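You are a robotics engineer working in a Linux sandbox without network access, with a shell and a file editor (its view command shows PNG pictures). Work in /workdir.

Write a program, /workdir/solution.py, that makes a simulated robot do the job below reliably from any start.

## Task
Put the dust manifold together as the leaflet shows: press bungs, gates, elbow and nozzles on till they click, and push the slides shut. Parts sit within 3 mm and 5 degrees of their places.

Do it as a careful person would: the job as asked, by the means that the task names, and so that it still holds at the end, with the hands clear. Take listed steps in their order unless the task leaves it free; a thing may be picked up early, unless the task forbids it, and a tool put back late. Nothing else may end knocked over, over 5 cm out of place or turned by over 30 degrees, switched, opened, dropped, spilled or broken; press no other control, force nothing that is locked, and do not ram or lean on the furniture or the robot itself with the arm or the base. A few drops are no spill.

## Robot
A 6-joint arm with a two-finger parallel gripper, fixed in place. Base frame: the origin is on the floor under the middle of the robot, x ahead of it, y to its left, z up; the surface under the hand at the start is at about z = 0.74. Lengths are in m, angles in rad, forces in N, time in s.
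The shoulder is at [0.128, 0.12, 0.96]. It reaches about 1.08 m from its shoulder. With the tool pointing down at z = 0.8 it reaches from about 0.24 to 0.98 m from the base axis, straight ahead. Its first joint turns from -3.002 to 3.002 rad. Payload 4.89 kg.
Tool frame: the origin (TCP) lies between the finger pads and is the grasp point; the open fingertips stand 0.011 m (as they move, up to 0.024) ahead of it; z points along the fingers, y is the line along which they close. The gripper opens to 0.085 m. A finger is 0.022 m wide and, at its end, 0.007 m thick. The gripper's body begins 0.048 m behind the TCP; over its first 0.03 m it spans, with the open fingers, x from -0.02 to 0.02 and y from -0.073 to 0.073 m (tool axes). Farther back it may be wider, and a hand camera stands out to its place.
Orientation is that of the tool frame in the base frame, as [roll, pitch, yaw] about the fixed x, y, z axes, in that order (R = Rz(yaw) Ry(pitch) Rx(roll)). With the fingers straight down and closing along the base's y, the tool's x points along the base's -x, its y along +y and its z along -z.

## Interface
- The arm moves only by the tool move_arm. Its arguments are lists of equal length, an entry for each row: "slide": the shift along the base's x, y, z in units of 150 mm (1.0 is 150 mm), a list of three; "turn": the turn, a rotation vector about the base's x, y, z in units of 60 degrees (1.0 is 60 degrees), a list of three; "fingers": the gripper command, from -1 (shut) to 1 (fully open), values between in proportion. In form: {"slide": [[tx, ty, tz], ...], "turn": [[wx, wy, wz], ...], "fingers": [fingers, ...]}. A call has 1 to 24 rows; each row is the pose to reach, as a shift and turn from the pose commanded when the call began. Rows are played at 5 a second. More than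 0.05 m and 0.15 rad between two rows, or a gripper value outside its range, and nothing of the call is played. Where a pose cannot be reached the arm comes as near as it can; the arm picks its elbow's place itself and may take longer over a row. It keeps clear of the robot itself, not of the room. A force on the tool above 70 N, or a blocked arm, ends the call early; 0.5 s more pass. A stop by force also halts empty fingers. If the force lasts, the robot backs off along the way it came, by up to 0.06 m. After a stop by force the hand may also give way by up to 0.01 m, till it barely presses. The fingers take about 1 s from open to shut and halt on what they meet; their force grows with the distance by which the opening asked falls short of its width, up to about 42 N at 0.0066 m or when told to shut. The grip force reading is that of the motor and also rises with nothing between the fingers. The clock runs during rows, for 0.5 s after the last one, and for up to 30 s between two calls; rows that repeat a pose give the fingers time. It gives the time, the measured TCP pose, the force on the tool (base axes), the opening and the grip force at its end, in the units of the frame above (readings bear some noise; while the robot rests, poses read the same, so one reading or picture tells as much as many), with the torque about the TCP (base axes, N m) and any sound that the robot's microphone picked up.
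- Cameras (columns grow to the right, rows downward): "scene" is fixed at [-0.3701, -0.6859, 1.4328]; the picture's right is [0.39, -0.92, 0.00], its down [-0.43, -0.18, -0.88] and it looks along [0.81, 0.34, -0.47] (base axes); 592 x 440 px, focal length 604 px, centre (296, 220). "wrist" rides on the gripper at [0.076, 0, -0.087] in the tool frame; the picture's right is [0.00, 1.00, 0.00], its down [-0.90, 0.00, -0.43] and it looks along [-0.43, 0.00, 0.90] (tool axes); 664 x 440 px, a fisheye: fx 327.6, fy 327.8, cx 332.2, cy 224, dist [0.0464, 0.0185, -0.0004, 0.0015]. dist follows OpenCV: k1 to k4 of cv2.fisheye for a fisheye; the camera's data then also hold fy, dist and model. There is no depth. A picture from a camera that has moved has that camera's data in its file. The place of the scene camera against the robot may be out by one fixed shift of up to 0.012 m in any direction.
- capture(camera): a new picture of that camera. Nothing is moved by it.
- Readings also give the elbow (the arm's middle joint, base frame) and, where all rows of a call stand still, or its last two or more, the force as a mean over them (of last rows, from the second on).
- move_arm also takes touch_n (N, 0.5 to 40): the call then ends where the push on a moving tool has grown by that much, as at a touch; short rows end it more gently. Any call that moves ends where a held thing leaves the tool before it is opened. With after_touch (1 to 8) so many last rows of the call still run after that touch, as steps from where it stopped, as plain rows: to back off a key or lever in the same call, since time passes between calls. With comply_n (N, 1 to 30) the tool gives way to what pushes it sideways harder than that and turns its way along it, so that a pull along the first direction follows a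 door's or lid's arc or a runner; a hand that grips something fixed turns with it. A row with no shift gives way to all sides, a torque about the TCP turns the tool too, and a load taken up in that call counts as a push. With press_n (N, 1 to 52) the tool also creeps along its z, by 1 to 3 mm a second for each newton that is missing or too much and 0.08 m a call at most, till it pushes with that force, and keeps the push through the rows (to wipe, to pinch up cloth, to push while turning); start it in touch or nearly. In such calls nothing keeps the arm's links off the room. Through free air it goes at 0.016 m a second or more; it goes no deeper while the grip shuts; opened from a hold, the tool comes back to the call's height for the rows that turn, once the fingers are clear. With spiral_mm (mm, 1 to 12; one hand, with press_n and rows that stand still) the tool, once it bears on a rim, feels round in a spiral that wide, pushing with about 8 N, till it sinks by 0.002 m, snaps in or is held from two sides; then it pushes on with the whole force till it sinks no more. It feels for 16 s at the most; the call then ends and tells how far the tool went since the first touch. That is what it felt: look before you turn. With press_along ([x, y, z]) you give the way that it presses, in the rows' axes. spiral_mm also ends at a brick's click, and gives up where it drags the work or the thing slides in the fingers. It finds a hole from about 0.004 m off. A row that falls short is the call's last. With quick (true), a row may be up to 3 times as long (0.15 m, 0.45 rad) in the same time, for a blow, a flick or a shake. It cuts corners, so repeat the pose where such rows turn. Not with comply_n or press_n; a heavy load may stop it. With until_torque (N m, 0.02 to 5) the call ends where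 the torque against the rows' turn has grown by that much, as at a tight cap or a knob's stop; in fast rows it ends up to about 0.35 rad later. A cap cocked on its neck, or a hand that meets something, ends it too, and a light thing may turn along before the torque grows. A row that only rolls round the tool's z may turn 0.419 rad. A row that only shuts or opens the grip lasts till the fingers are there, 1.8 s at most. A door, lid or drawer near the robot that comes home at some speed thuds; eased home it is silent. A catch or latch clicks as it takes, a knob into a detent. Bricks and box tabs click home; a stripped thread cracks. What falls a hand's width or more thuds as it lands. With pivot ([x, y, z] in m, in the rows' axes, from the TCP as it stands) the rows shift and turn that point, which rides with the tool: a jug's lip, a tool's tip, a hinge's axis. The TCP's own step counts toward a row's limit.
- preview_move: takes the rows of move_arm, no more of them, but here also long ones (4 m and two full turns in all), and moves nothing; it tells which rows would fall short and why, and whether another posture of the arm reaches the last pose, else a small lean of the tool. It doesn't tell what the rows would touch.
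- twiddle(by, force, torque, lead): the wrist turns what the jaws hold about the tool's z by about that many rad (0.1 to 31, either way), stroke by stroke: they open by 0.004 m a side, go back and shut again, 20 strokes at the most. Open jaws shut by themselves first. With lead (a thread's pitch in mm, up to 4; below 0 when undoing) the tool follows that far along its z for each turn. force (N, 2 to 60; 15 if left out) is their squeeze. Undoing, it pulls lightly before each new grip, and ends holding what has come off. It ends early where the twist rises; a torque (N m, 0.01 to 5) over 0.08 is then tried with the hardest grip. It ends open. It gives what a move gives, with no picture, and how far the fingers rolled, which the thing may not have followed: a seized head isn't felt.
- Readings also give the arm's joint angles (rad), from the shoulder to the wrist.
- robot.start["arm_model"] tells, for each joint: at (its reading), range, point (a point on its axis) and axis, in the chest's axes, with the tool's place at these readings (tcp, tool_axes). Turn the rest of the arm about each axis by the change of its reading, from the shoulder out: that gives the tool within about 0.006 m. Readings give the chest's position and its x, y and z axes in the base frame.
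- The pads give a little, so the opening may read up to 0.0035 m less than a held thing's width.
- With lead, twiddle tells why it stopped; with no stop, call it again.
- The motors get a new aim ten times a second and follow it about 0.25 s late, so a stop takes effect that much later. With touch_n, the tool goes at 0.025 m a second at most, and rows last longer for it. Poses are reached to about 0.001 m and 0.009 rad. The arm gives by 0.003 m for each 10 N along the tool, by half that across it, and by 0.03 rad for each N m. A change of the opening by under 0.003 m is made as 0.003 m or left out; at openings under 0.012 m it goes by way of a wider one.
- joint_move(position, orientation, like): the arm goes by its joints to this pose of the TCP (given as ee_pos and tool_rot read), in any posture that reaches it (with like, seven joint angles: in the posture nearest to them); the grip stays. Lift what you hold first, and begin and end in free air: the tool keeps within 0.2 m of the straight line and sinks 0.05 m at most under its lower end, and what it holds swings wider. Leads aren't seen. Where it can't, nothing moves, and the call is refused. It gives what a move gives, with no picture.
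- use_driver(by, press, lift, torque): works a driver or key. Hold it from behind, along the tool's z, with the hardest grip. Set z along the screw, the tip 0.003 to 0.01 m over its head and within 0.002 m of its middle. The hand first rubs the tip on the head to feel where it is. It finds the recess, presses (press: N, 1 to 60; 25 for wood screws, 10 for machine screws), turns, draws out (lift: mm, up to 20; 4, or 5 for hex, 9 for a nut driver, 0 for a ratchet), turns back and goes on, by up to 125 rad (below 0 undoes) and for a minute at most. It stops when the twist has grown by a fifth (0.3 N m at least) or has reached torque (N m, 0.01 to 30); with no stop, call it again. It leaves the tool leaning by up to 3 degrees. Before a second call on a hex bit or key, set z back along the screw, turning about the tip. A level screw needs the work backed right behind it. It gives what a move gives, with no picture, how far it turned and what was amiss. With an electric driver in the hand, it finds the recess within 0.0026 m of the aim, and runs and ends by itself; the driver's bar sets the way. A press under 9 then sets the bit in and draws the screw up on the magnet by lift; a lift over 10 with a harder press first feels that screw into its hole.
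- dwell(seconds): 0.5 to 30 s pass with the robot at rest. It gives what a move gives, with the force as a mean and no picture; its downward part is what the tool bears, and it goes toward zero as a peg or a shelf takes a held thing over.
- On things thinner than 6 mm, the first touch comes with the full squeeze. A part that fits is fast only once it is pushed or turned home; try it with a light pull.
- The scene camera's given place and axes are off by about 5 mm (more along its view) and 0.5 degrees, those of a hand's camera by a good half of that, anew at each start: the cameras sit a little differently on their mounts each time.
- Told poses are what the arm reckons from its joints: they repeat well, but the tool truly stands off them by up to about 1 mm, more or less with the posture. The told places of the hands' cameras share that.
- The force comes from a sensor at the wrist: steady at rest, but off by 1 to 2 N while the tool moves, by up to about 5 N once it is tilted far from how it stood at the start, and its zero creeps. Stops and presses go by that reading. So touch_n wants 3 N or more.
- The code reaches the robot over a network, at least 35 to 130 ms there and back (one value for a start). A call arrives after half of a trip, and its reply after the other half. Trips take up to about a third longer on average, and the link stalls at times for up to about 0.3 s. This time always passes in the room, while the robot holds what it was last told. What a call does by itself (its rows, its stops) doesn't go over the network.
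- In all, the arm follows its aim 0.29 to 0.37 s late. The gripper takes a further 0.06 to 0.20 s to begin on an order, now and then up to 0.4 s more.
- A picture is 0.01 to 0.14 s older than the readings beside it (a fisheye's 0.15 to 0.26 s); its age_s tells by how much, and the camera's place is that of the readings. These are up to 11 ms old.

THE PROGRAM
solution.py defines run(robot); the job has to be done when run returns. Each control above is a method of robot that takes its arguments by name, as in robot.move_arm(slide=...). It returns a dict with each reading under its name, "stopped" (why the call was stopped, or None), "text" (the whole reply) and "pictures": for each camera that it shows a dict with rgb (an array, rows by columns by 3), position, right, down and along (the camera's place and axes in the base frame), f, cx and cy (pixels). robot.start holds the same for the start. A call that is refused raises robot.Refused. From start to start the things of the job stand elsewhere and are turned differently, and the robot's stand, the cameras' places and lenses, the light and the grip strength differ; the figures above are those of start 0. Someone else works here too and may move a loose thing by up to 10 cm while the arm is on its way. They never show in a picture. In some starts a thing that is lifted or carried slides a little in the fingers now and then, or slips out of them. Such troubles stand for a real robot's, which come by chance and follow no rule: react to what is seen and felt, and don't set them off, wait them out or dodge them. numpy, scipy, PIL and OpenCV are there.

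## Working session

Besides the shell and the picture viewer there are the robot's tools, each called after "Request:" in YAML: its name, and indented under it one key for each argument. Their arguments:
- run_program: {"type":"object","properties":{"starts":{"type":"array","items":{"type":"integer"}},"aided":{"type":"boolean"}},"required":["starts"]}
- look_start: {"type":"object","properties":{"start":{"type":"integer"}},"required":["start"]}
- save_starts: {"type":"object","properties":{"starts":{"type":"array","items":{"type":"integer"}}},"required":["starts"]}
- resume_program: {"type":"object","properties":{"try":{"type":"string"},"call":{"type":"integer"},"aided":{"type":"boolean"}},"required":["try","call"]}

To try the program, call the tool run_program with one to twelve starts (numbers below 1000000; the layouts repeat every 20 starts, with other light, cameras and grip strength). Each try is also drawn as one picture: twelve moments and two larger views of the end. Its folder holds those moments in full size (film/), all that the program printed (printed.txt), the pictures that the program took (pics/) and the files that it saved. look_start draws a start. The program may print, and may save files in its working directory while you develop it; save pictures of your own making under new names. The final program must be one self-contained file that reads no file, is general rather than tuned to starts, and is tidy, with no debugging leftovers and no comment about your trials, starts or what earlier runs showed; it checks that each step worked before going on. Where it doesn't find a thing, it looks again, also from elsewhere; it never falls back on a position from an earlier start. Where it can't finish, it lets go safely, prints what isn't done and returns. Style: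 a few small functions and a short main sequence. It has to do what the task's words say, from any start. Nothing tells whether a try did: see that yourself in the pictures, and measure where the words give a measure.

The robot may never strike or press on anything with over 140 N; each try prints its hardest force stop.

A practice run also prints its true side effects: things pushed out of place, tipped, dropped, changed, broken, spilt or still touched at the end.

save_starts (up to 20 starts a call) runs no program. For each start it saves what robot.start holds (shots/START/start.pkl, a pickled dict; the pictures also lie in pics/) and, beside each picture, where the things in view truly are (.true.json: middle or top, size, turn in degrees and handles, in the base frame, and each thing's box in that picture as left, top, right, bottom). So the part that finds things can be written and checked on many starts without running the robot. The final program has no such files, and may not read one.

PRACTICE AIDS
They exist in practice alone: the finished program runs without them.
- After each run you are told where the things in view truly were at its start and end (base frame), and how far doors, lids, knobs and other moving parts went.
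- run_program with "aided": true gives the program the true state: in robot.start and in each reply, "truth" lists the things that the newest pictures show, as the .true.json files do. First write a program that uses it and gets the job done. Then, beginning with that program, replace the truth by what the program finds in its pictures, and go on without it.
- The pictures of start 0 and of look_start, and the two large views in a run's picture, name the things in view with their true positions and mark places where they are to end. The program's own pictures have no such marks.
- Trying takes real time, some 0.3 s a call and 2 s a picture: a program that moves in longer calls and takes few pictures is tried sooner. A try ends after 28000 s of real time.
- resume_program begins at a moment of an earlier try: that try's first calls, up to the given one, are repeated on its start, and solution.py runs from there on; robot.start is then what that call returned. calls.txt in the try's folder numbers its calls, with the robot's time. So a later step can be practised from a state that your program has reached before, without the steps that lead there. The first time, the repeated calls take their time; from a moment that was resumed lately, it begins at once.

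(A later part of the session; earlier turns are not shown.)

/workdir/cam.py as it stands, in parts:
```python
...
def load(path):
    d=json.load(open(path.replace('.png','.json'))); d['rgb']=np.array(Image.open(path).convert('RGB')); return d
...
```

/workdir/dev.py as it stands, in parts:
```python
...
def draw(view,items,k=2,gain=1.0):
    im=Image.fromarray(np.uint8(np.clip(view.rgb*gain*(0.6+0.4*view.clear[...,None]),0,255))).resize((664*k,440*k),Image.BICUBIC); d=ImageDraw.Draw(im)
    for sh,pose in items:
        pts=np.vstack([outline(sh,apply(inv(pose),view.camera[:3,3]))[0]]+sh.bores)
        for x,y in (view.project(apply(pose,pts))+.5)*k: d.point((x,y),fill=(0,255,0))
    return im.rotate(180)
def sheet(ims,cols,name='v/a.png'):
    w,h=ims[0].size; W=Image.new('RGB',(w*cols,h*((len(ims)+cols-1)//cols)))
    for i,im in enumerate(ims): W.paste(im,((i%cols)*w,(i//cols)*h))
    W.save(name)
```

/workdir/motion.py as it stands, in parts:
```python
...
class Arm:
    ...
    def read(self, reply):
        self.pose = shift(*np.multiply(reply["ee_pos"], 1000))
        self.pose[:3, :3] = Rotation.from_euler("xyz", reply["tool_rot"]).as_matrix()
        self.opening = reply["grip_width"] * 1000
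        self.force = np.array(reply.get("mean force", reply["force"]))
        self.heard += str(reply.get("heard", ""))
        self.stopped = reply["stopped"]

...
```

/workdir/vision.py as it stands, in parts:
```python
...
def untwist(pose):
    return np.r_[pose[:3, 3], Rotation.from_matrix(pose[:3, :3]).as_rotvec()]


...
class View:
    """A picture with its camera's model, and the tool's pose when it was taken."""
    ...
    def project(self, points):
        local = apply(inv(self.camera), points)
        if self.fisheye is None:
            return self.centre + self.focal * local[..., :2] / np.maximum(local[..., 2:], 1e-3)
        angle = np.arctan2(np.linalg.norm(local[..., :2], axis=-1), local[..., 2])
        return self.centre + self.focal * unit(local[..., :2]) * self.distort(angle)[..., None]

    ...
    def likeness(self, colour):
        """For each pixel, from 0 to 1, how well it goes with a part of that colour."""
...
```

```bash
cd /workdir; grep -v '^   #' runs/013_start1/log.txt | sed 's/np.float64//g' | cut -c1-150
```

```text
===== bung
find bung []
find bung [((0.94), '[336.5 -125.8 -50.0 | 0.0 0.0 -0.0]'), ((0.8), '[335.8 -51.1 -50.0 | 0.0 0.0 -0.0]'), ((0.78), '[335.8 -125.8 -50.0 | 0.0 0.0 -0.
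hover bung ['[335.2 -126.3 -50.0 | 0.0 0.0 -0.0]']
near [334.6 -126.3 -50.0 | 0.0 0.0 -0.0] 0.71 False
seat [0.0 -0.5 0.0 | 0.0 0.0 0.0] 1.0
held [-0.0 0.4 -0.1 | 0.7 -0.2 0.0] 0.72
bears [-0.2 0.8 1.7 | -0.1 -0.2 -0.2]
pressed [-0.5 0.5 0.2 | 0.3 -0.0 -0.0]
check [-0.2 1.2 0.0 | 0.0 0.0 0.0] 1.0
===== bung
find bung [((0.8), '[335.8 -51.1 -50.0 | 0.0 0.0 -0.0]')]
hover bung ['[334.7 -51.1 -50.0 | 0.0 0.0 -0.0]']
near [334.7 -51.6 -50.0 | 0.0 0.0 -0.0] 0.73 False
seat [0.1 -0.2 0.0 | 0.0 0.0 0.0] 1.0
held [-0.1 0.4 0.0 | 0.3 -0.0 0.0] 0.72
bears [0.1 -0.3 10.4 | -0.2 -0.1 0.0]
ee_pos: [0.7035, -0.3196, 0.8368]
tool_rot: [-3.131, 0.0, 2.364]
force: [-0.4, -0.5, 0.9]
mean force: [-0.48, 0.67, 7.1]
ft_torque: [0.01, -0.02, -0.01]
grip_width: 0.0381
gripper_force: 39.4
joint angles: [-0.646, 0.698, 0.0, 1.428, 2.124, 1.581, 0.134]
elbow: [0.283, -0.159, 1.286]
join
spiral [-1.9 0.6 1.3 | 0.0 -0.5 0.5]
pressed [-1.2 0.6 -0.1 | 0.1 -0.4 0.3]
check [-1.3 1.1 0.0 | 0.0 0.0 0.0] 1.0
===== ring
find ring [((0.99), '[-126.0 -95.7 -50.0 | 0.0 0.0 -0.0]'), ((0.98), '[-42.0 -95.6 -50.0 | 0.0 0.0 -0.0]'), ((0.98), '[-125.2 -96.1 -50.0 | 0.0 0.0 -0
hover ring ['[125.7 -96.1 -50.0 | 0.0 0.0 -0.0]']
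near [125.6 -96.1 -50.0 | 0.0 0.0 -0.0] 0.98 False
seat [-1.4 0.7 0.0 | 0.0 0.0 0.0] 0.96
held [-0.7 0.8 0.0 | -0.0 0.2 -0.0] 0.92
bears [-0.0 -0.0 17.1 | -0.2 -0.0 0.1]
check [0.9 0.2 0.0 | 0.0 0.0 0.0] 1.0
===== ring
find ring [((0.99), '[-126.0 -95.7 -50.0 | 0.0 0.0 -0.0]'), ((0.98), '[-42.0 -95.6 -50.0 | 0.0 0.0 -0.0]'), ((0.98), '[-125.2 -96.1 -50.0 | 0.0 0.0 -0
hover ring ['[41.7 -96.1 -50.0 | 0.0 0.0 -0.0]']
near [41.6 -96.3 -50.0 | 0.0 0.0 -0.0] 0.92 False
seat [-1.1 0.8 0.0 | 0.0 0.0 0.0] 1.0
held [-1.0 1.1 0.0 | -0.0 0.1 -0.0] 0.95
bears [0.0 0.4 17.1 | 0.2 -0.0 -0.0]
check [0.2 -1.4 0.0 | 0.0 0.0 0.0] 1.0
===== ring
find ring [((0.99), '[-126.0 -95.7 -50.0 | 0.0 0.0 -0.0]'), ((0.98), '[-42.0 -95.6 -50.0 | 0.0 0.0 -0.0]'), ((0.98), '[-125.2 -96.1 -50.0 | 0.0 0.0 -0
hover ring ['[-42.0 -96.4 -50.0 | 0.0 0.0 -0.0]']
near [-42.3 -96.1 -50.0 | 0.0 0.0 -0.0] 0.98 False
TROUBLE the arm was stopped: stopped in row 3: the held thing left the tool; the commanded pose is now the measured one
find ring []
find ring [((0.99), '[-125.8 -95.7 -50.0 | 0.0 0.0 -0.0]'), ((0.58), '[-38.1 -92.4 -50.0 | 0.0 0.0 -0.0]'), ((0.98), '[-125.3 -96.1 -50.0 | 0.0 0.0 -0
hover ring ['[-126.7 -96.2 -50.0 | 0.0 0.0 -0.0]']
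near [-126.2 -96.2 -50.0 | 0.0 0.0 -0.0] 0.94 False
seat [-1.6 0.8 0.0 | 0.0 0.0 0.0] 1.0
held [-0.8 0.3 0.2 | 0.1 0.1 -0.0] 0.92
bears [0.2 0.3 17.0 | -0.1 -0.2 -0.0]
check [0.5 -0.5 0.0 | 0.0 0.0 0.0] 1.0
===== ring
find ring [((0.58), '[-38.1 -92.4 -50.0 | 0.0 0.0 -0.0]')]
hover ring ['[-40.0 -91.8 -50.0 | 0.0 0.0 -0.0]']
near [-40.6 -91.2 -50.0 | 0.0 0.0 -0.0] 0.61 False
seat [-1.6 0.6 0.0 | 0.0 0.0 0.0] 1.0
held [-1.4 0.3 0.8 | -0.7 0.8 0.0] 0.7
bears [0.4 -0.2 18.4 | -0.2 0.1 0.2]
check [-0.3 -0.2 0.0 | 0.0 0.0 0.0] 0.35
===== red gate
find red gate [((0.96), '[-244.6 -25.7 -50.0 | 0.0 0.0 -0.3]'), ((0.94), '[-244.2 -26.4 -50.0 | 0.0 0.0 0.1]')]
hover red gate ['[-245.0 -25.5 -50.0 | 0.0 0.0 -0.0]']
near [-245.4 -26.4 -50.0 | 0.0 0.0 -0.1] 0.83 False
seat [-2.0 0.6 0.0 | 0.0 0.0 0.0] 0.96
held [0.1 -0.3 -4.9 | -0.1 -0.2 -0.3] 0.91
bears [0.3 -0.2 1.8 | 0.1 0.3 0.1]
pressed [0.3 -0.0 0.2 | 0.3 0.2 0.1]
check [0.8 0.0 0.0 | 0.0 0.0 0.6] 0.98
===== blue gate
find blue gate [((0.97), '[-244.6 -115.9 -50.0 | 0.0 0.0 -0.3]'), ((0.99), '[-243.9 -116.2 -50.0 | 0.0 0.0 0.0]')]
hover blue gate ['[-245.3 -115.9 -50.0 | 0.0 0.0 0.1]']
near [-245.3 -115.9 -50.0 | 0.0 0.0 0.0] 0.96 False
TROUBLE the arm was stopped: stopped in row 5: the held thing left the tool; the commanded pose is now the measured one
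find blue gate []
find blue gate [((0.99), '[-251.1 -116.3 -50.0 | 0.0 0.0 0.2]'), ((0.98), '[-249.7 -116.8 -50.0 | 0.0 0.0 0.3]')]
hover blue gate ['[-251.3 -116.1 -50.0 | 0.0 0.0 0.2]']
near [-251.8 -116.5 -50.0 | 0.0 0.0 0.1] 0.95 False
seat [-1.5 0.8 0.0 | 0.0 0.0 0.0] 0.98
held [-0.1 0.0 0.4 | -0.1 -0.2 -0.0] 0.9
bears [0.3 0.2 1.6 | -0.1 0.0 0.1]
pressed [-0.2 -0.2 0.3 | 0.0 0.0 0.2]
check [0.5 0.3 0.0 | 0.0 0.0 0.4] 0.84
===== yellow gate
find yellow gate [((0.99), '[-244.3 65.0 -50.0 | 0.0 0.0 -0.5]'), ((0.85), '[-243.9 63.4 -50.0 | 0.0 0.0 -0.7]')]
hover yellow gate ['[-244.6 63.8 -50.0 | 0.0 0.0 -0.1]']
near [-245.3 63.8 -50.0 | 0.0 0.0 0.1] 0.88 False
seat [-1.6 0.8 0.0 | 0.0 0.0 0.0] 1.0
held [0.1 -0.3 0.3 | 0.1 -0.2 0.1] 0.98
bears [0.2 -0.1 1.7 | 0.1 0.1 -0.2]
pressed [0.4 -0.4 0.1 | 0.1 -0.1 -0.1]
check [0.4 0.0 0.0 | 0.0 0.0 -0.5] 0.95
===== elbow
find elbow [((0.61), '[335.6 55.0 -50.0 | -0.0 -0.0 -90.9]')]
hover elbow ['[334.6 54.4 -50.0 | -0.0 -0.0 -90.2]']
near [334.8 54.2 -50.0 | -0.0 -0.0 -90.3] 0.89 False
seat [0.0 1.1 0.0 | 0.0 0.0 0.0] 0.65
held [1.9 -0.8 0.2 | -0.0 -0.2 0.1] 0.9
bears [-0.1 -1.0 1.7 | 0.1 0.1 -0.1]
pressed [0.2 -1.2 -13.4 | -0.0 0.2 -0.1]
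check [-0.1 0.5 0.0 | 0.0 0.0 -0.9] 0.79
===== slide
find slide [((0.9), '[-334.7 -175.9 -50.0 | 0.0 0.0 0.1]'), ((0.82), '[-334.6 -69.5 -50.0 | 0.0 0.0 0.3]'), ((0.51), '[-334.9 42.6 -50.0 | 0.0 0.0 0.0
hover slide ['[-334.6 -175.9 -50.0 | 0.0 0.0 0.0]']
near [-335.2 -175.6 -50.0 | 0.0 0.0 0.0] 0.6 False
seat [-1.2 0.5 0.0 | 0.0 0.0 0.4] 0.99
held [0.3 -0.6 0.6 | 0.2 -0.0 0.0] 0.93
entered [-0.2 -60.9 -0.9 | 0.2 -0.1 0.0]
ee_pos: [0.7231, -0.1617, 0.8613]
tool_rot: [3.142, -0.014, 2.363]
force: [-0.8, 1.0, -0.2]
mean force: [-2.56, 2.29, -0.31]
ft_torque: [-0.06, 0.0, -0.01]
grip_width: 0.044
gripper_force: 40.3
joint angles: [-0.438, 0.599, 0.0, 1.529, 2.114, 1.566, 0.34]
elbow: [0.2798, -0.0949, 1.311]

spiral [-0.3 -1.5 1.9 | -0.8 -0.1 -0.1]
pushed [-0.4 -1.4 2.5 | -0.7 -0.1 -0.1]
check [0.0 -1.7 0.0 | 0.0 0.0 -1.2] 0.41
===== slide
find slide [((0.82), '[-334.6 -69.5 -50.0 | 0.0 0.0 0.3]'), ((0.51), '[-334.9 42.6 -50.0 | 0.0 0.0 0.0]'), ((0.48), '[-336.3 -70.0 -50.0 | 0.0 0.0 -0.
hover slide ['[-334.8 -70.4 -50.0 | 0.0 0.0 -0.0]']
near [-335.4 -70.5 -50.0 | 0.0 0.0 0.0] 0.56 False
seat [-1.3 0.7 0.0 | 0.0 0.0 0.0] 0.95
held [-0.4 -0.0 0.6 | -0.1 0.1 0.3] 0.95
entered [0.5 -60.2 -0.2 | -0.2 0.2 -0.1]
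ee_pos: [0.6631, -0.2214, 0.8604]
tool_rot: [-3.136, -0.009, 2.358]
force: [-0.4, 0.9, -0.4]
mean force: [-1.41, 1.78, 0.45]
ft_torque: [-0.02, 0.05, 0.01]
grip_width: 0.044
gripper_force: 39.9
joint angles: [-0.56, 0.518, 0.0, 1.667, 2.175, 1.574, 0.223]
elbow: [0.2421, -0.1059, 1.3291]
spiral [0.1 -1.3 1.1 | -0.9 -0.0 0.1]
pushed [0.1 -1.6 1.2 | -0.9 -0.0 0.1]
check [0.8 -1.7 0.0 | 0.0 0.0 0.5] 0.4
===== slide
find slide [((0.51), '[-334.9 42.6 -50.0 | 0.0 0.0 0.0]')]
hover slide ['[-334.8 39.0 -50.0 | 0.0 0.0 0.1]']
near [-335.3 38.8 -50.0 | 0.0 0.0 -0.1] 0.25 False
TROUBLE the slide has moved
find slide []
find slide [((0.51), '[-334.3 41.9 -50.0 | 0.0 0.0 -0.1]')]
hover slide ['[-334.8 39.3 -50.0 | 0.0 0.0 0.1]']
near [-335.0 38.5 -50.0 | 0.0 0.0 -0.1] 0.23 False
TROUBLE the slide has moved
find slide []
find slide [((0.5), '[-334.4 42.1 -50.0 | 0.0 0.0 -0.2]')]
hover slide ['[-334.6 38.7 -50.0 | 0.0 0.0 0.3]']
near [-335.3 38.5 -50.0 | 0.0 0.0 -0.1] 0.24 False
TROUBLE the slide has moved
find slide []
find slide [((0.51), '[-334.7 42.2 -50.0 | 0.0 0.0 -0.1]')]
hover slide ['[-334.9 38.9 -50.0 | 0.0 0.0 0.1]']
near [-335.3 38.1 -50.0 | 0.0 0.0 0.1] 0.3 False
TROUBLE the slide has moved
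```

View /workdir/runs/013_start1/film.png

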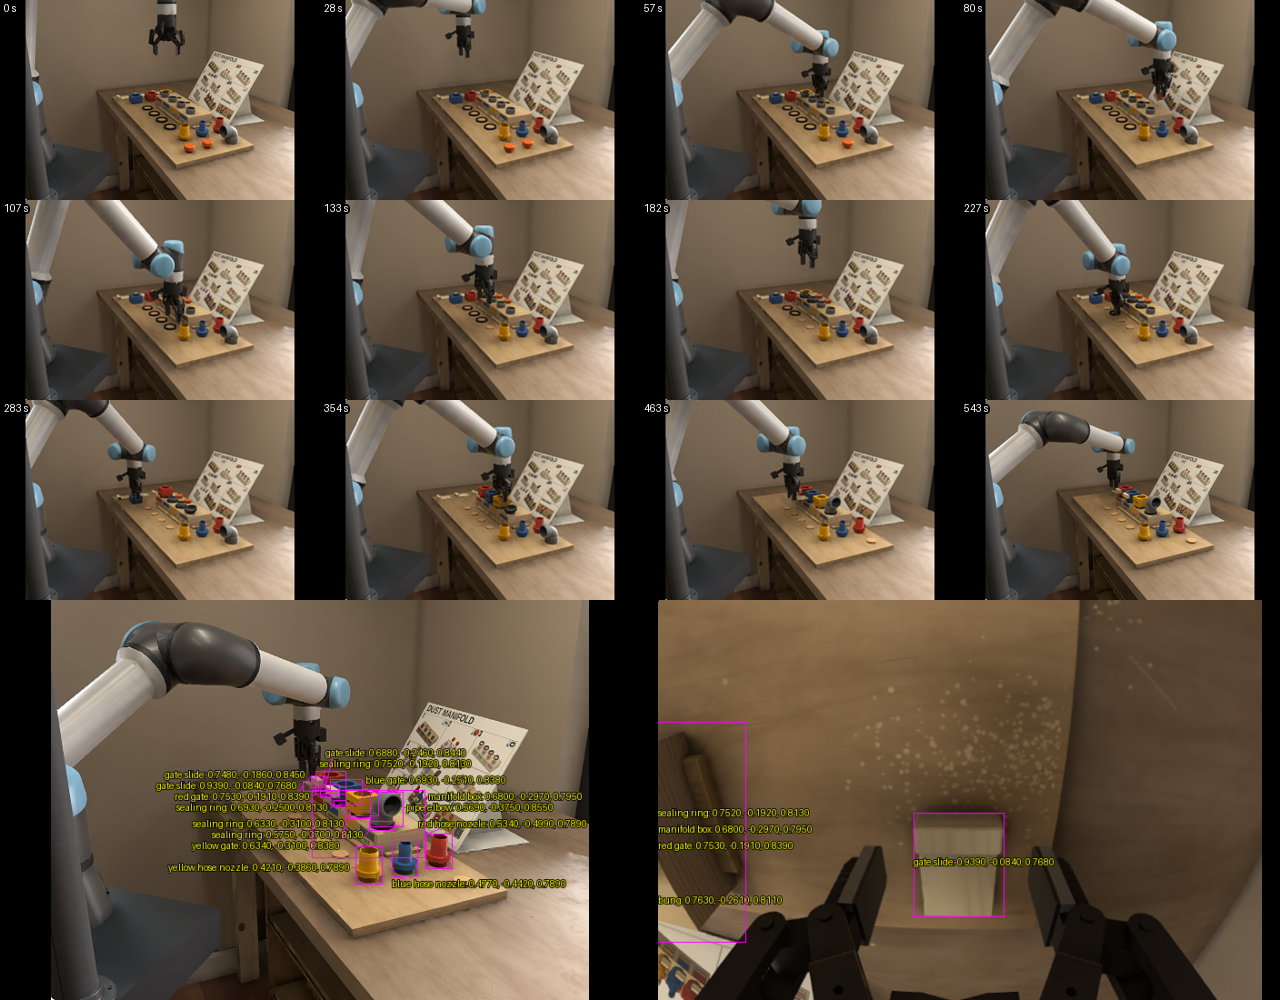

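```bash
cd /workdir; cat >> dev.py <<'E'
import glob,json
def runviews(run):
    fs=[f for f in sorted(glob.glob(f'runs/{run}/pics/*_wrist.png'),key=lambda f:int(f.split('/')[-1].split('_')[0])) if not f.endswith('/000_wrist.png')]
    ks=sorted(glob.glob(f'runs/{run}/k_*.pkl'))
    def get(n):
        p,tool,o,mount,wood=pickle.load(open(ks[n-1],'rb')); p['rgb']=np.array(Image.open(fs[n-1+len(fs)-len(ks)]).convert('RGB'))
        return View(p,tool,o,mount,wood)
    return get
def show(p):
    u = untwist(p)
    return "[%.1f %.1f %.1f | %.1f %.1f %.1f]" % (*u[:3], *np.degrees(u[3:]))
def zoom(view,items,at,r=110,k=3,extra=None):
    im=draw(view,items,k); x,y=view.project(at); x,y=(664-x)*k,(440-y)*k
    return im.crop((int(x-r*k),int(y-r*k),int(x+r*k),int(y+r*k)))
E
awk '/===== elbow/,/===== slide/' runs/013_start1/log.txt | tail -16 | cut -c1-190; awk '/===== slide/{n++} n==1' runs/013_start1/log.txt | grep -A12 '^held' | cut -c1-190;  awk '/===== slide/{n++} n==3' runs/013_start1/log.txt | grep pic | head -3; awk '/===== ring/{n++} n==3||n==4' runs/013_start1/log.txt | grep -B7 -A3 'TROUBLE\|^check' | cut -c1-150
```

```text
   #267 t380 n4 [ 573.7 -370.2  901.9] off [ 0.3  0.5 -1. ] F [ 0.2  0.2 -1.8] w48.8/0 g39 s551    
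   #268 t382 n3 [ 573.9 -370.7  875.4] off [ 0.5  0.  -0.5] F [ 0.2  0.7 -0.6] w48.8/0 g39 s543    
   #269 pic 68
held [1.9 -0.8 0.2 | -0.0 -0.2 0.1] 0.9
   #270 t383 n2 [ 575.7 -370.   871.5] off [ 0.5 -0.  -0.2] F [-0.5  0.4 -0.6] w48.8/0 g40 s543    
   #271 t384 n2 [ 574.7 -370.1  871.2] off [-0.  -0.1 -0.8] F [-0.1  0.4 -0.7] w48.8/0 g39 s541    
   #272 t387 n13 [ 574.5 -369.2  854.4] off [-0.2  0.8  0. ] F [0.1 0.6 0.2] w48.8/0 g39 s536 {'touch_n': 6}  stopped in row 12: the force on the tool changed by as much as was asked; the co
bears [-0.1 -1.0 1.7 | 0.1 0.1 -0.1]
   #273 t391 n15 [ 574.2 -369.4  839.3] off [-0.5  0.6  0. ] F [-1.5  3.7  1.3] w48.8/0 g40 s533 {'touch_n': 30} snap stopped in row 15: the force on the tool changed by as much as was asked
pressed [0.2 -1.2 -13.4 | -0.0 0.2 -0.1]
   #274 t392 n3 [ 574.3 -369.7  839.3] off [-0.4  0.3  0. ] F [-1.2  3.2  2.3] w60.8/61 g0 s532    
   #275 t394 n5 [ 574.4 -369.7  926.7] off [-0.3  0.3 -0.2] F [ 0.4  0.3 -0.9] w60.8/61 g0 s559    
   #276 t395 n3 [ 599.1 -344.8  957.4] off [ 0.2  0.4 -0.3] F [-0.2  0.6 -0.9] w85.1/85 g0 s577    
   #277 pic 69
check [-0.1 0.5 0.0 | 0.0 0.0 -0.9] 0.79
===== slide
held [0.3 -0.6 0.6 | 0.2 -0.0 0.0] 0.93
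   #292 t419 n2 [ 675.7 -115.4  859. ] off [-0.3  0.3 -0.2] F [ 0.2  0.5 -0.8] w44.0/0 g40 s531    
   #293 t420 n2 [ 676.1 -116.3  858.7] off [-0.1 -0.2 -0.7] F [ 0.2  0.3 -0.8] w44.0/0 g40 s532    
   #294 t422 n16 [ 680.4 -119.8  858.3] off [ 0.2  0.2 -1.1] F [-0.5  1.2 -0.6] w44.0/0 g40 s535 {'touch_n': 4}  stopped in row 10: the force on the tool changed by as much as was asked; the
entered [-0.2 -60.9 -0.9 | 0.2 -0.1 0.0]
   #295 t433 n3 [ 723.1 -161.7  861.3] off [0. 0. 0.] F [-2.6  2.3 -0.3] w44.0/0 g40 s590 {'press_n': 8, 'spiral_mm': 3, 'press_along': [0.7116750273645566, -0.7025088294289672, 0.0]} pop st
ee_pos: [0.7231, -0.1617, 0.8613]
tool_rot: [3.142, -0.014, 2.363]
force: [-0.8, 1.0, -0.2]
mean force: [-2.56, 2.29, -0.31]
ft_torque: [-0.06, 0.0, -0.01]
grip_width: 0.044
gripper_force: 40.3
   #325 pic 80
   #327 pic 81
   #328 pic 82
   #112 t164 n2 [ 608. -198.  802.] off [-0.3  0.5 -0.3] F [-0.2 -0.4  0.2] w20.0/20 g0 s474    
   #113 t165 n2 [ 608.3 -199.   803. ] off [-0.3 -0.   0.4] F [ 0.  -0.3  0.6] w20.0/20 g0 s475    
   #114 t168 n11 [ 609.2 -198.6  789.2] off [0.6 0.4 0. ] F [-0.1  0.4  0.3] w20.0/20 g0 s474 {'touch_n': 4}  stopped in row 9: the force on the tool 
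   #115 t169 n3 [ 609.4 -198.5  789.2] off [0.8 0.5 2. ] F [1.4 1.5 4.5] w13.6/13 g1 s473    
   #116 t171 n3 [ 609.3 -198.5  789.2] off [0.7 0.5 2. ] F [1.5 1.7 4.4] w8.8/7 g6 s473    
   #117 t172 n5 [ 608.6 -198.2  873.6] off [ 0.   0.8 -0. ] F [ 0.2  0.3 -0.2] w8.8/7 g6 s493    
   #118 t174 n7 [ 604.8 -280.7  873.2] off [0. 0. 0.] F [ 0.1  0.  -0.3] w6.7/7 g0 s522   stopped in row 3: the held thing left the tool; the commande
TROUBLE the arm was stopped: stopped in row 3: the held thing left the tool; the commanded pose is now the measured one
   #119 pic 30
   #120 t176 n3 [ 604.5 -280.3  873.3] off [-0.3  0.4  0.1] F [-0.4  0.1  0. ] w20.0/20 g0 s521    
find ring []
--
   #144 t208 n2 [ 617.7 -325.6  864.8] off [ 0.2  0.7 -0.5] F [0.  0.5 0.1] w8.8/7 g8 s552    
   #145 t210 n15 [ 617.7 -326.3  856.1] off [0.2 0.  0. ] F [0.2 0.  0. ] w8.8/7 g8 s550 {'touch_n': 3}  stopped in row 12: the force on the tool chan
bears [0.2 0.3 17.0 | -0.1 -0.2 -0.0]
   #146 t212 n3 [ 617.7 -326.3  856.1] off [0.2 0.  0. ] F [0.3 0.1 0.2] w20.3/20 g0 s550    
   #147 t213 n1 [ 617.5 -326.1  868.5] off [ 0.   0.2 -0.4] F [-0.1  0.  -0.3] w20.3/20 g0 s553    
   #148 t214 n3 [ 664.8 -340.2  916.5] off [ 0.1  0.7 -0.1] F [-0.2  0.1 -0.1] w85.1/85 g0 s614    
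   #149 pic 38
check [0.5 -0.5 0.0 | 0.0 0.0 0.0] 1.0
===== ring
find ring [(np.float64(0.58), '[-38.1 -92.4 -50.0 | 0.0 0.0 -0.0]')]
   #150 t217 n6 [ 607.3 -204.   869.3] off [-0.7  0.1  0.4] F [ 0.1  0.1 -0.1] w85.1/85 g0 s491    
--
   #166 t235 n2 [ 556.2 -384.5  864.5] off [-0.3  0.3 -0.5] F [-0.3  0.2 -0.4] w8.8/7 g9 s534    
   #167 t238 n15 [ 556.5 -384.7  857.2] off [0.  0.1 0. ] F [ 0.   0.7 -0.4] w9.1/7 g10 s531 {'touch_n': 3}  stopped in row 12: the force on the tool 
bears [0.4 -0.2 18.4 | -0.2 0.1 0.2]
   #168 t240 n3 [ 556.6 -384.8  857.3] off [ 0.1 -0.   0.1] F [ 0.   0.6 -0.3] w19.5/20 g0 s531    
   #169 t241 n1 [ 556.3 -384.6  868.7] off [-0.2  0.2 -0.2] F [ 0.   0.3 -0.7] w19.5/20 g0 s534    
   #170 t242 n3 [ 605.1 -399.8  916.8] off [-0.   0.3  0.2] F [-0.1  0.3 -0.5] w85.1/85 g0 s597    
   #171 pic 43
check [-0.3 -0.2 0.0 | 0.0 0.0 0.0] 0.35
===== red gate
find red gate [(np.float64(0.96), '[-244.6 -25.7 -50.0 | 0.0 0.0 -0.3]'), (np.float64(0.94), '[-244.2 -26.4 -50.0 | 0.0 0.0 0.1]')]
   #172 t246 n12 [816.  -88.6 869.1] off [0.1 0.9 0.2] F [-0.2  0.1  0.1] w76.0/76 g0 s666    
--
bears [0.3 -0.2 1.8 | 0.1 0.3 0.1]
   #189 t268 n15 [ 752.3 -191.   864.9] off [-0.5  0.1  0. ] F [-4.1  0.5  2.2] w56.0/0 g40 s620 {'touch_n': 30} snap stopped in row 10: the force on 
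pressed [0.3 -0.0 0.2 | 0.3 0.2 0.1]
   #190 t270 n3 [ 752.3 -191.1  864.9] off [-0.5  0.   0. ] F [-0.3  0.5 -0.1] w68.0/68 g0 s620    
   #191 t271 n2 [ 752.5 -190.6  892.4] off [-0.3  0.5 -0.2] F [-0.2  0.3 -0.8] w68.0/68 g0 s627    
   #192 t272 n3 [ 783.3 -221.5  940. ] off [-0.3  0.2 -0.6] F [-0.4  0.8 -0.4] w84.8/85 g0 s682    
   #193 pic 48
check [0.8 0.0 0.0 | 0.0 0.0 0.6] 0.98
===== blue gate
find blue gate [(np.float64(0.97), '[-244.6 -115.9 -50.0 | 0.0 0.0 -0.3]'), (np.float64(0.99), '[-243.9 -116.2 -50.0 | 0.0 0.0 0.0]')]
   #194 t275 n7 [751.9 -26.4 892. ] off [-0.3 -0.2 -0.6] F [-0.2  0.4 -0.3] w76.0/76 g0 s605    
--
   #197 pic 50
near [-245.3 -115.9 -50.0 | 0.0 0.0 0.0] 0.96 False
   #198 t278 n2 [753.8 -25.7 828.7] off [ 0.4 -0.2 -0.8] F [-0.5  0.2 -0.2] w76.0/76 g0 s592    
   #199 t279 n2 [752.5 -25.3 829.5] off [-0.5 -0.  -0.7] F [-0.2  0.  -0.1] w76.0/76 g0 s590    
   #200 t281 n8 [752.8 -25.5 801.7] off [-0.2 -0.2 -0.5] F [0.4 0.1 0. ] w76.0/76 g0 s586 {'touch_n': 6}   
   #201 t283 n3 [752.8 -25.5 801.9] off [-0.2 -0.2 -0.3] F [0.1 0.4 0.3] w56.0/0 g40 s586    
   #202 t284 n6 [752.5 -25.3 881.9] off [0. 0. 0.] F [ 0.1  0.8 -0.4] w16.8/0 g1 s601   stopped in row 5: the held thing left the tool; the commanded 
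TROUBLE the arm was stopped: stopped in row 5: the held thing left the tool; the commanded pose is now the measured one
   #203 pic 51
   #204 t287 n3 [752.8 -25.1 881.4] off [ 0.3  0.2 -0.5] F [-0.2  0.2 -0.5] w76.0/76 g0 s602    
find blue gate []
--
bears [0.3 0.2 1.6 | -0.1 0.0 0.1]
   #229 t323 n15 [ 693.1 -250.6  860.1] off [0.5 0.6 0. ] F [0.1 0.8 0.5] w56.0/0 g40 s584 {'touch_n': 30} snap stopped in row 10: the force on the to
pressed [-0.2 -0.2 0.3 | 0.0 0.0 0.2]
   #230 t325 n3 [ 693.1 -250.8  859.1] off [ 0.5  0.4 -1. ] F [ 0.   0.2 -0.1] w68.0/68 g0 s584    
   #231 t326 n2 [ 693.5 -250.8  892.1] off [ 0.9  0.4 -0.5] F [-0.2  0.1 -0.9] w68.0/68 g0 s593    
   #232 t328 n3 [ 724.3 -281.4  939.8] off [ 0.3  0.2 -0.8] F [-0.2 -0.2 -0.7] w85.1/85 g0 s647    
   #233 pic 59
check [0.5 0.3 0.0 | 0.0 0.0 0.4] 0.84
===== yellow gate
find yellow gate [(np.float64(0.99), '[-244.3 65.0 -50.0 | 0.0 0.0 -0.5]'), (np.float64(0.85), '[-243.9 63.4 -50.0 | 0.0 0.0 -0.7]')]
   #234 t330 n7 [ 879.5 -152.4  891.9] off [ 0.3  0.9 -0.7] F [-0.2  0.1 -0.7] w76.5/76 g0 s744    
--
bears [0.2 -0.1 1.7 | 0.1 0.1 -0.2]
   #251 t354 n15 [ 633.6 -310.3  859.2] off [-0.5  0.2  0. ] F [-1.6  3.5  3. ] w56.0/0 g40 s556 {'touch_n': 30} snap stopped in row 9: the force on t
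pressed [0.4 -0.4 0.1 | 0.1 -0.1 -0.1]
   #252 t356 n3 [ 633.6 -310.3  859.1] off [-0.5  0.2 -0.1] F [-0.1  0.2 -0.3] w68.0/68 g0 s556    
   #253 t357 n2 [ 634.3 -310.2  892.3] off [ 0.2  0.3 -0.3] F [ 0.4  0.2 -0.5] w68.0/68 g0 s566    
   #254 t358 n3 [ 664.6 -340.8  940.2] off [-0.1  0.1 -0.4] F [ 0.2  0.3 -0.6] w85.1/85 g0 s621    
   #255 pic 64
check [0.4 0.0 0.0 | 0.0 0.0 -0.5] 0.95
===== elbow
find elbow [(np.float64(0.61), '[335.6 55.0 -50.0 | -0.0 -0.0 -90.9]')]
   #256 t363 n10 [ 463.1 -557.2  892. ] off [-0.2 -0.3 -0.6] F [ 0.1  0.5 -0.1] w69.1/69 g0 s600    
--
bears [-0.1 -1.0 1.7 | 0.1 0.1 -0.1]
   #273 t391 n15 [ 574.2 -369.4  839.3] off [-0.5  0.6  0. ] F [-1.5  3.7  1.3] w48.8/0 g40 s533 {'touch_n': 30} snap stopped in row 15: the force on 
pressed [0.2 -1.2 -13.4 | -0.0 0.2 -0.1]
   #274 t392 n3 [ 574.3 -369.7  839.3] off [-0.4  0.3  0. ] F [-1.2  3.2  2.3] w60.8/61 g0 s532    
   #275 t394 n5 [ 574.4 -369.7  926.7] off [-0.3  0.3 -0.2] F [ 0.4  0.3 -0.9] w60.8/61 g0 s559    
   #276 t395 n3 [ 599.1 -344.8  957.4] off [ 0.2  0.4 -0.3] F [-0.2  0.6 -0.9] w85.1/85 g0 s577    
   #277 pic 69
check [-0.1 0.5 0.0 | 0.0 0.0 -0.9] 0.79
===== slide
find slide [(np.float64(0.9), '[-334.7 -175.9 -50.0 | 0.0 0.0 0.1]'), (np.float64(0.82), '[-334.6 -69.5 -50.0 | 0.0 0.0 0.3]'), (np.float64(0.51), '[-
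   #278 t400 n15 [764.8  89.9 925.7] off [-0.2  0.6 -1.2] F [ 0.2  0.2 -0.3] w64.3/64 g0 s633    
--
spiral [-0.3 -1.5 1.9 | -0.8 -0.1 -0.1]
   #296 t434 n24 [ 723.2 -161.7  861.9] off [0.  0.  0.6] F [-1.   0.9  0.7] w44.0/0 g40 s590 {'touch_n': 12}  stopped in row 3: the force on the tool
pushed [-0.4 -1.4 2.5 | -0.7 -0.1 -0.1]
   #297 t436 n3 [ 723.5 -161.9  861.4] off [ 0.3 -0.2  0.1] F [-0.2  0.2 -0.3] w55.7/56 g0 s590    
   #298 t438 n4 [ 723.4 -161.6  926.1] off [ 0.2  0.1 -0.8] F [ 0.1  0.3 -0.8] w55.7/56 g0 s609    
   #299 t439 n4 [ 780.5 -219.3  946.4] off [ 0.4 -0.5 -0.2] F [ 0.4  0.7 -0.4] w85.1/85 g0 s680    
   #300 pic 74
check [0.0 -1.7 0.0 | 0.0 0.0 -1.2] 0.41
===== slide
find slide [(np.float64(0.82), '[-334.6 -69.5 -50.0 | 0.0 0.0 0.3]'), (np.float64(0.51), '[-334.9 42.6 -50.0 | 0.0 0.0 0.0]'), (np.float64(0.48), '[-3
   #301 t443 n8 [841.1  14.4 926.8] off [ 0.9  0.4 -0.1] F [ 0.7 -0.5 -0.7] w64.3/64 g0 s701    
--
spiral [0.1 -1.3 1.1 | -0.9 -0.0 0.1]
   #319 t475 n24 [ 662.9 -221.2  860.5] off [0.  0.  0.1] F [-1.9  2.5 -0.5] w44.0/0 g40 s550 {'touch_n': 12} snap stopped in row 3: the force on the 
pushed [0.1 -1.6 1.2 | -0.9 -0.0 0.1]
   #320 t476 n3 [ 663.2 -222.   860.6] off [ 0.3 -0.8  0.2] F [ 0.   0.8 -0.3] w55.7/56 g0 s550    
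   #321 t478 n4 [ 663.2 -222.1  926.4] off [ 0.3 -0.9 -0.5] F [-0.3  0.1 -0.1] w55.7/56 g0 s571    
   #322 t479 n4 [ 720.9 -279.   946.6] off [ 0.2 -0.5 -0. ] F [-0.3  0.5 -0.3] w85.1/85 g0 s646    
   #323 pic 79
check [0.8 -1.7 0.0 | 0.0 0.0 0.5] 0.4
===== slide
find slide [(np.float64(0.51), '[-334.9 42.6 -50.0 | 0.0 0.0 0.0]')]
   #324 t484 n10 [919.5 -65.6 926.7] off [-0.2 -0.5 -0.2] F [ 0.2  0.  -0.1] w64.3/64 g0 s780    
   #325 pic 80
hover slide ['[-334.8 39.0 -50.0 | 0.0 0.0 0.1]']
   #326 t486 n5 [917.7 -63.3 814.3] off [ 0.7 -0.7 -0.4] F [ 0.4  0.4 -0.3] w64.3/64 g0 s755    
   #327 pic 81
near [-335.3 38.8 -50.0 | 0.0 0.0 -0.1] 0.25 False
TROUBLE the slide has moved
   #328 pic 82
   #329 t487 n3 [917.7 -63.3 814.5] off [ 0.7 -0.7 -0.2] F [ 0.3  0.3 -0.4] w64.3/64 g0 s755    
find slide []
--
find slide [(np.float64(0.51), '[-334.3 41.9 -50.0 | 0.0 0.0 -0.1]')]
   #337 t502 n19 [918.5 -65.8 926.2] off [-0.2 -0.8 -0.7] F [ 0.  -0.1 -0.2] w64.3/64 g0 s778    
   #338 pic 86
hover slide ['[-334.8 39.3 -50.0 | 0.0 0.0 0.1]']
   #339 t504 n5 [917.9 -63.5 813.7] off [ 0.7 -0.7 -1. ] F [ 0.1  0.3 -0.1] w64.3/64 g0 s755    
   #340 pic 87
near [-335.0 38.5 -50.0 | 0.0 0.0 -0.1] 0.23 False
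TROUBLE the slide has moved
   #341 pic 88
   #342 t506 n3 [918.  -63.6 814. ] off [ 0.8 -0.8 -0.7] F [ 0.   0.4 -0. ] w64.3/64 g0 s755    
find slide []
--
find slide [(np.float64(0.5), '[-334.4 42.1 -50.0 | 0.0 0.0 -0.2]')]
   #350 t520 n19 [919.2 -65.3 926.5] off [ 0.2 -0.2 -0.4] F [ 0.   0.2 -0.3] w64.3/64 g0 s779    
   #351 pic 92
hover slide ['[-334.6 38.7 -50.0 | 0.0 0.0 0.3]']
   #352 t522 n5 [917.3 -63.2 814.1] off [ 0.6 -0.7 -0.6] F [ 0.1  0.3 -0.1] w64.3/64 g0 s755    
   #353 pic 93
near [-335.3 38.5 -50.0 | 0.0 0.0 -0.1] 0.24 False
TROUBLE the slide has moved
   #354 pic 94
   #355 t524 n3 [917.4 -63.3 814.3] off [ 0.7 -0.8 -0.4] F [ 0.2  0.2 -0.2] w64.3/64 g0 s755    
find slide []
--
find slide [(np.float64(0.51), '[-334.7 42.2 -50.0 | 0.0 0.0 -0.1]')]
   #363 t539 n19 [919.2 -65.5 926.4] off [-0.  -0.6 -0.5] F [ 0.   0.3 -0.3] w64.3/64 g0 s779    
   #364 pic 98
hover slide ['[-334.9 38.9 -50.0 | 0.0 0.0 0.1]']
   #365 t541 n5 [917.6 -62.5 814.4] off [ 0.6 -0.  -0.3] F [0.2 0.4 0.2] w64.3/64 g0 s755    
   #366 pic 99
near [-335.3 38.1 -50.0 | 0.0 0.0 0.1] 0.3 False
TROUBLE the slide has moved
   #367 pic 100
   #368 t543 n3 [917.6 -62.6 814.5] off [ 0.6 -0.1 -0.2] F [0.2 0.4 0.2] w64.3/64 g0 s755    
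```

```bash
cd /workdir; cat > t7.py <<'E'
exec(open('dev.py').read())
g=runviews('013_start1'); ims=[]
for n in (42,43,68,73,74,79,80,81):
    v=g(n); ims.append(draw(v,[],2,1.2).crop((364,150,964,750)).resize((400,400)))
for n in (74,79,80,81):
    v=g(n); ims.append(Image.fromarray(np.uint8(v.likeness('pale')*255)).rotate(180).crop((182,75,482,375)).resize((400,400)))
sheet(ims,4)
E
python3 t7.py; grep -o "pop st.*" runs/013_start1/log.txt | head -2; grep -A1 "#318\|#317" runs/013_start1/log.txt | cut -c1-400
```

```text
pop stopped in row 3: it sank and bears again, or is held from two sides; the commanded pose is now the measured o time: 433.0
pop stopped in row 3: it sank and bears again, or is held from two sides; the commanded pose is now the measured o time: 473.7
   #317 t465 n16 [ 620.9 -179.9  858.9] off [ 0.1  0.1 -0.4] F [ 0.1  0.4 -0.3] w44.0/0 g40 s493 {'touch_n': 4}  stopped in row 9: the force on the tool changed by as much as was asked; the commanded pose now lies on the ro 
entered [0.5 -60.2 -0.2 | -0.2 0.2 -0.1]
   #318 t474 n3 [ 663.1 -221.4  860.4] off [0. 0. 0.] F [-1.4  1.8  0.4] w44.0/0 g40 s550 {'press_n': 8, 'spiral_mm': 3, 'press_along': [0.7074125322268746, -0.7068008978831034, 0.0]} pop stopped in row 3: it sank and bears again, or is held from two sides; the commanded pose is now the measured o time: 473.7
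ee_pos: [0.6631, -0.2214, 0.8604]
```

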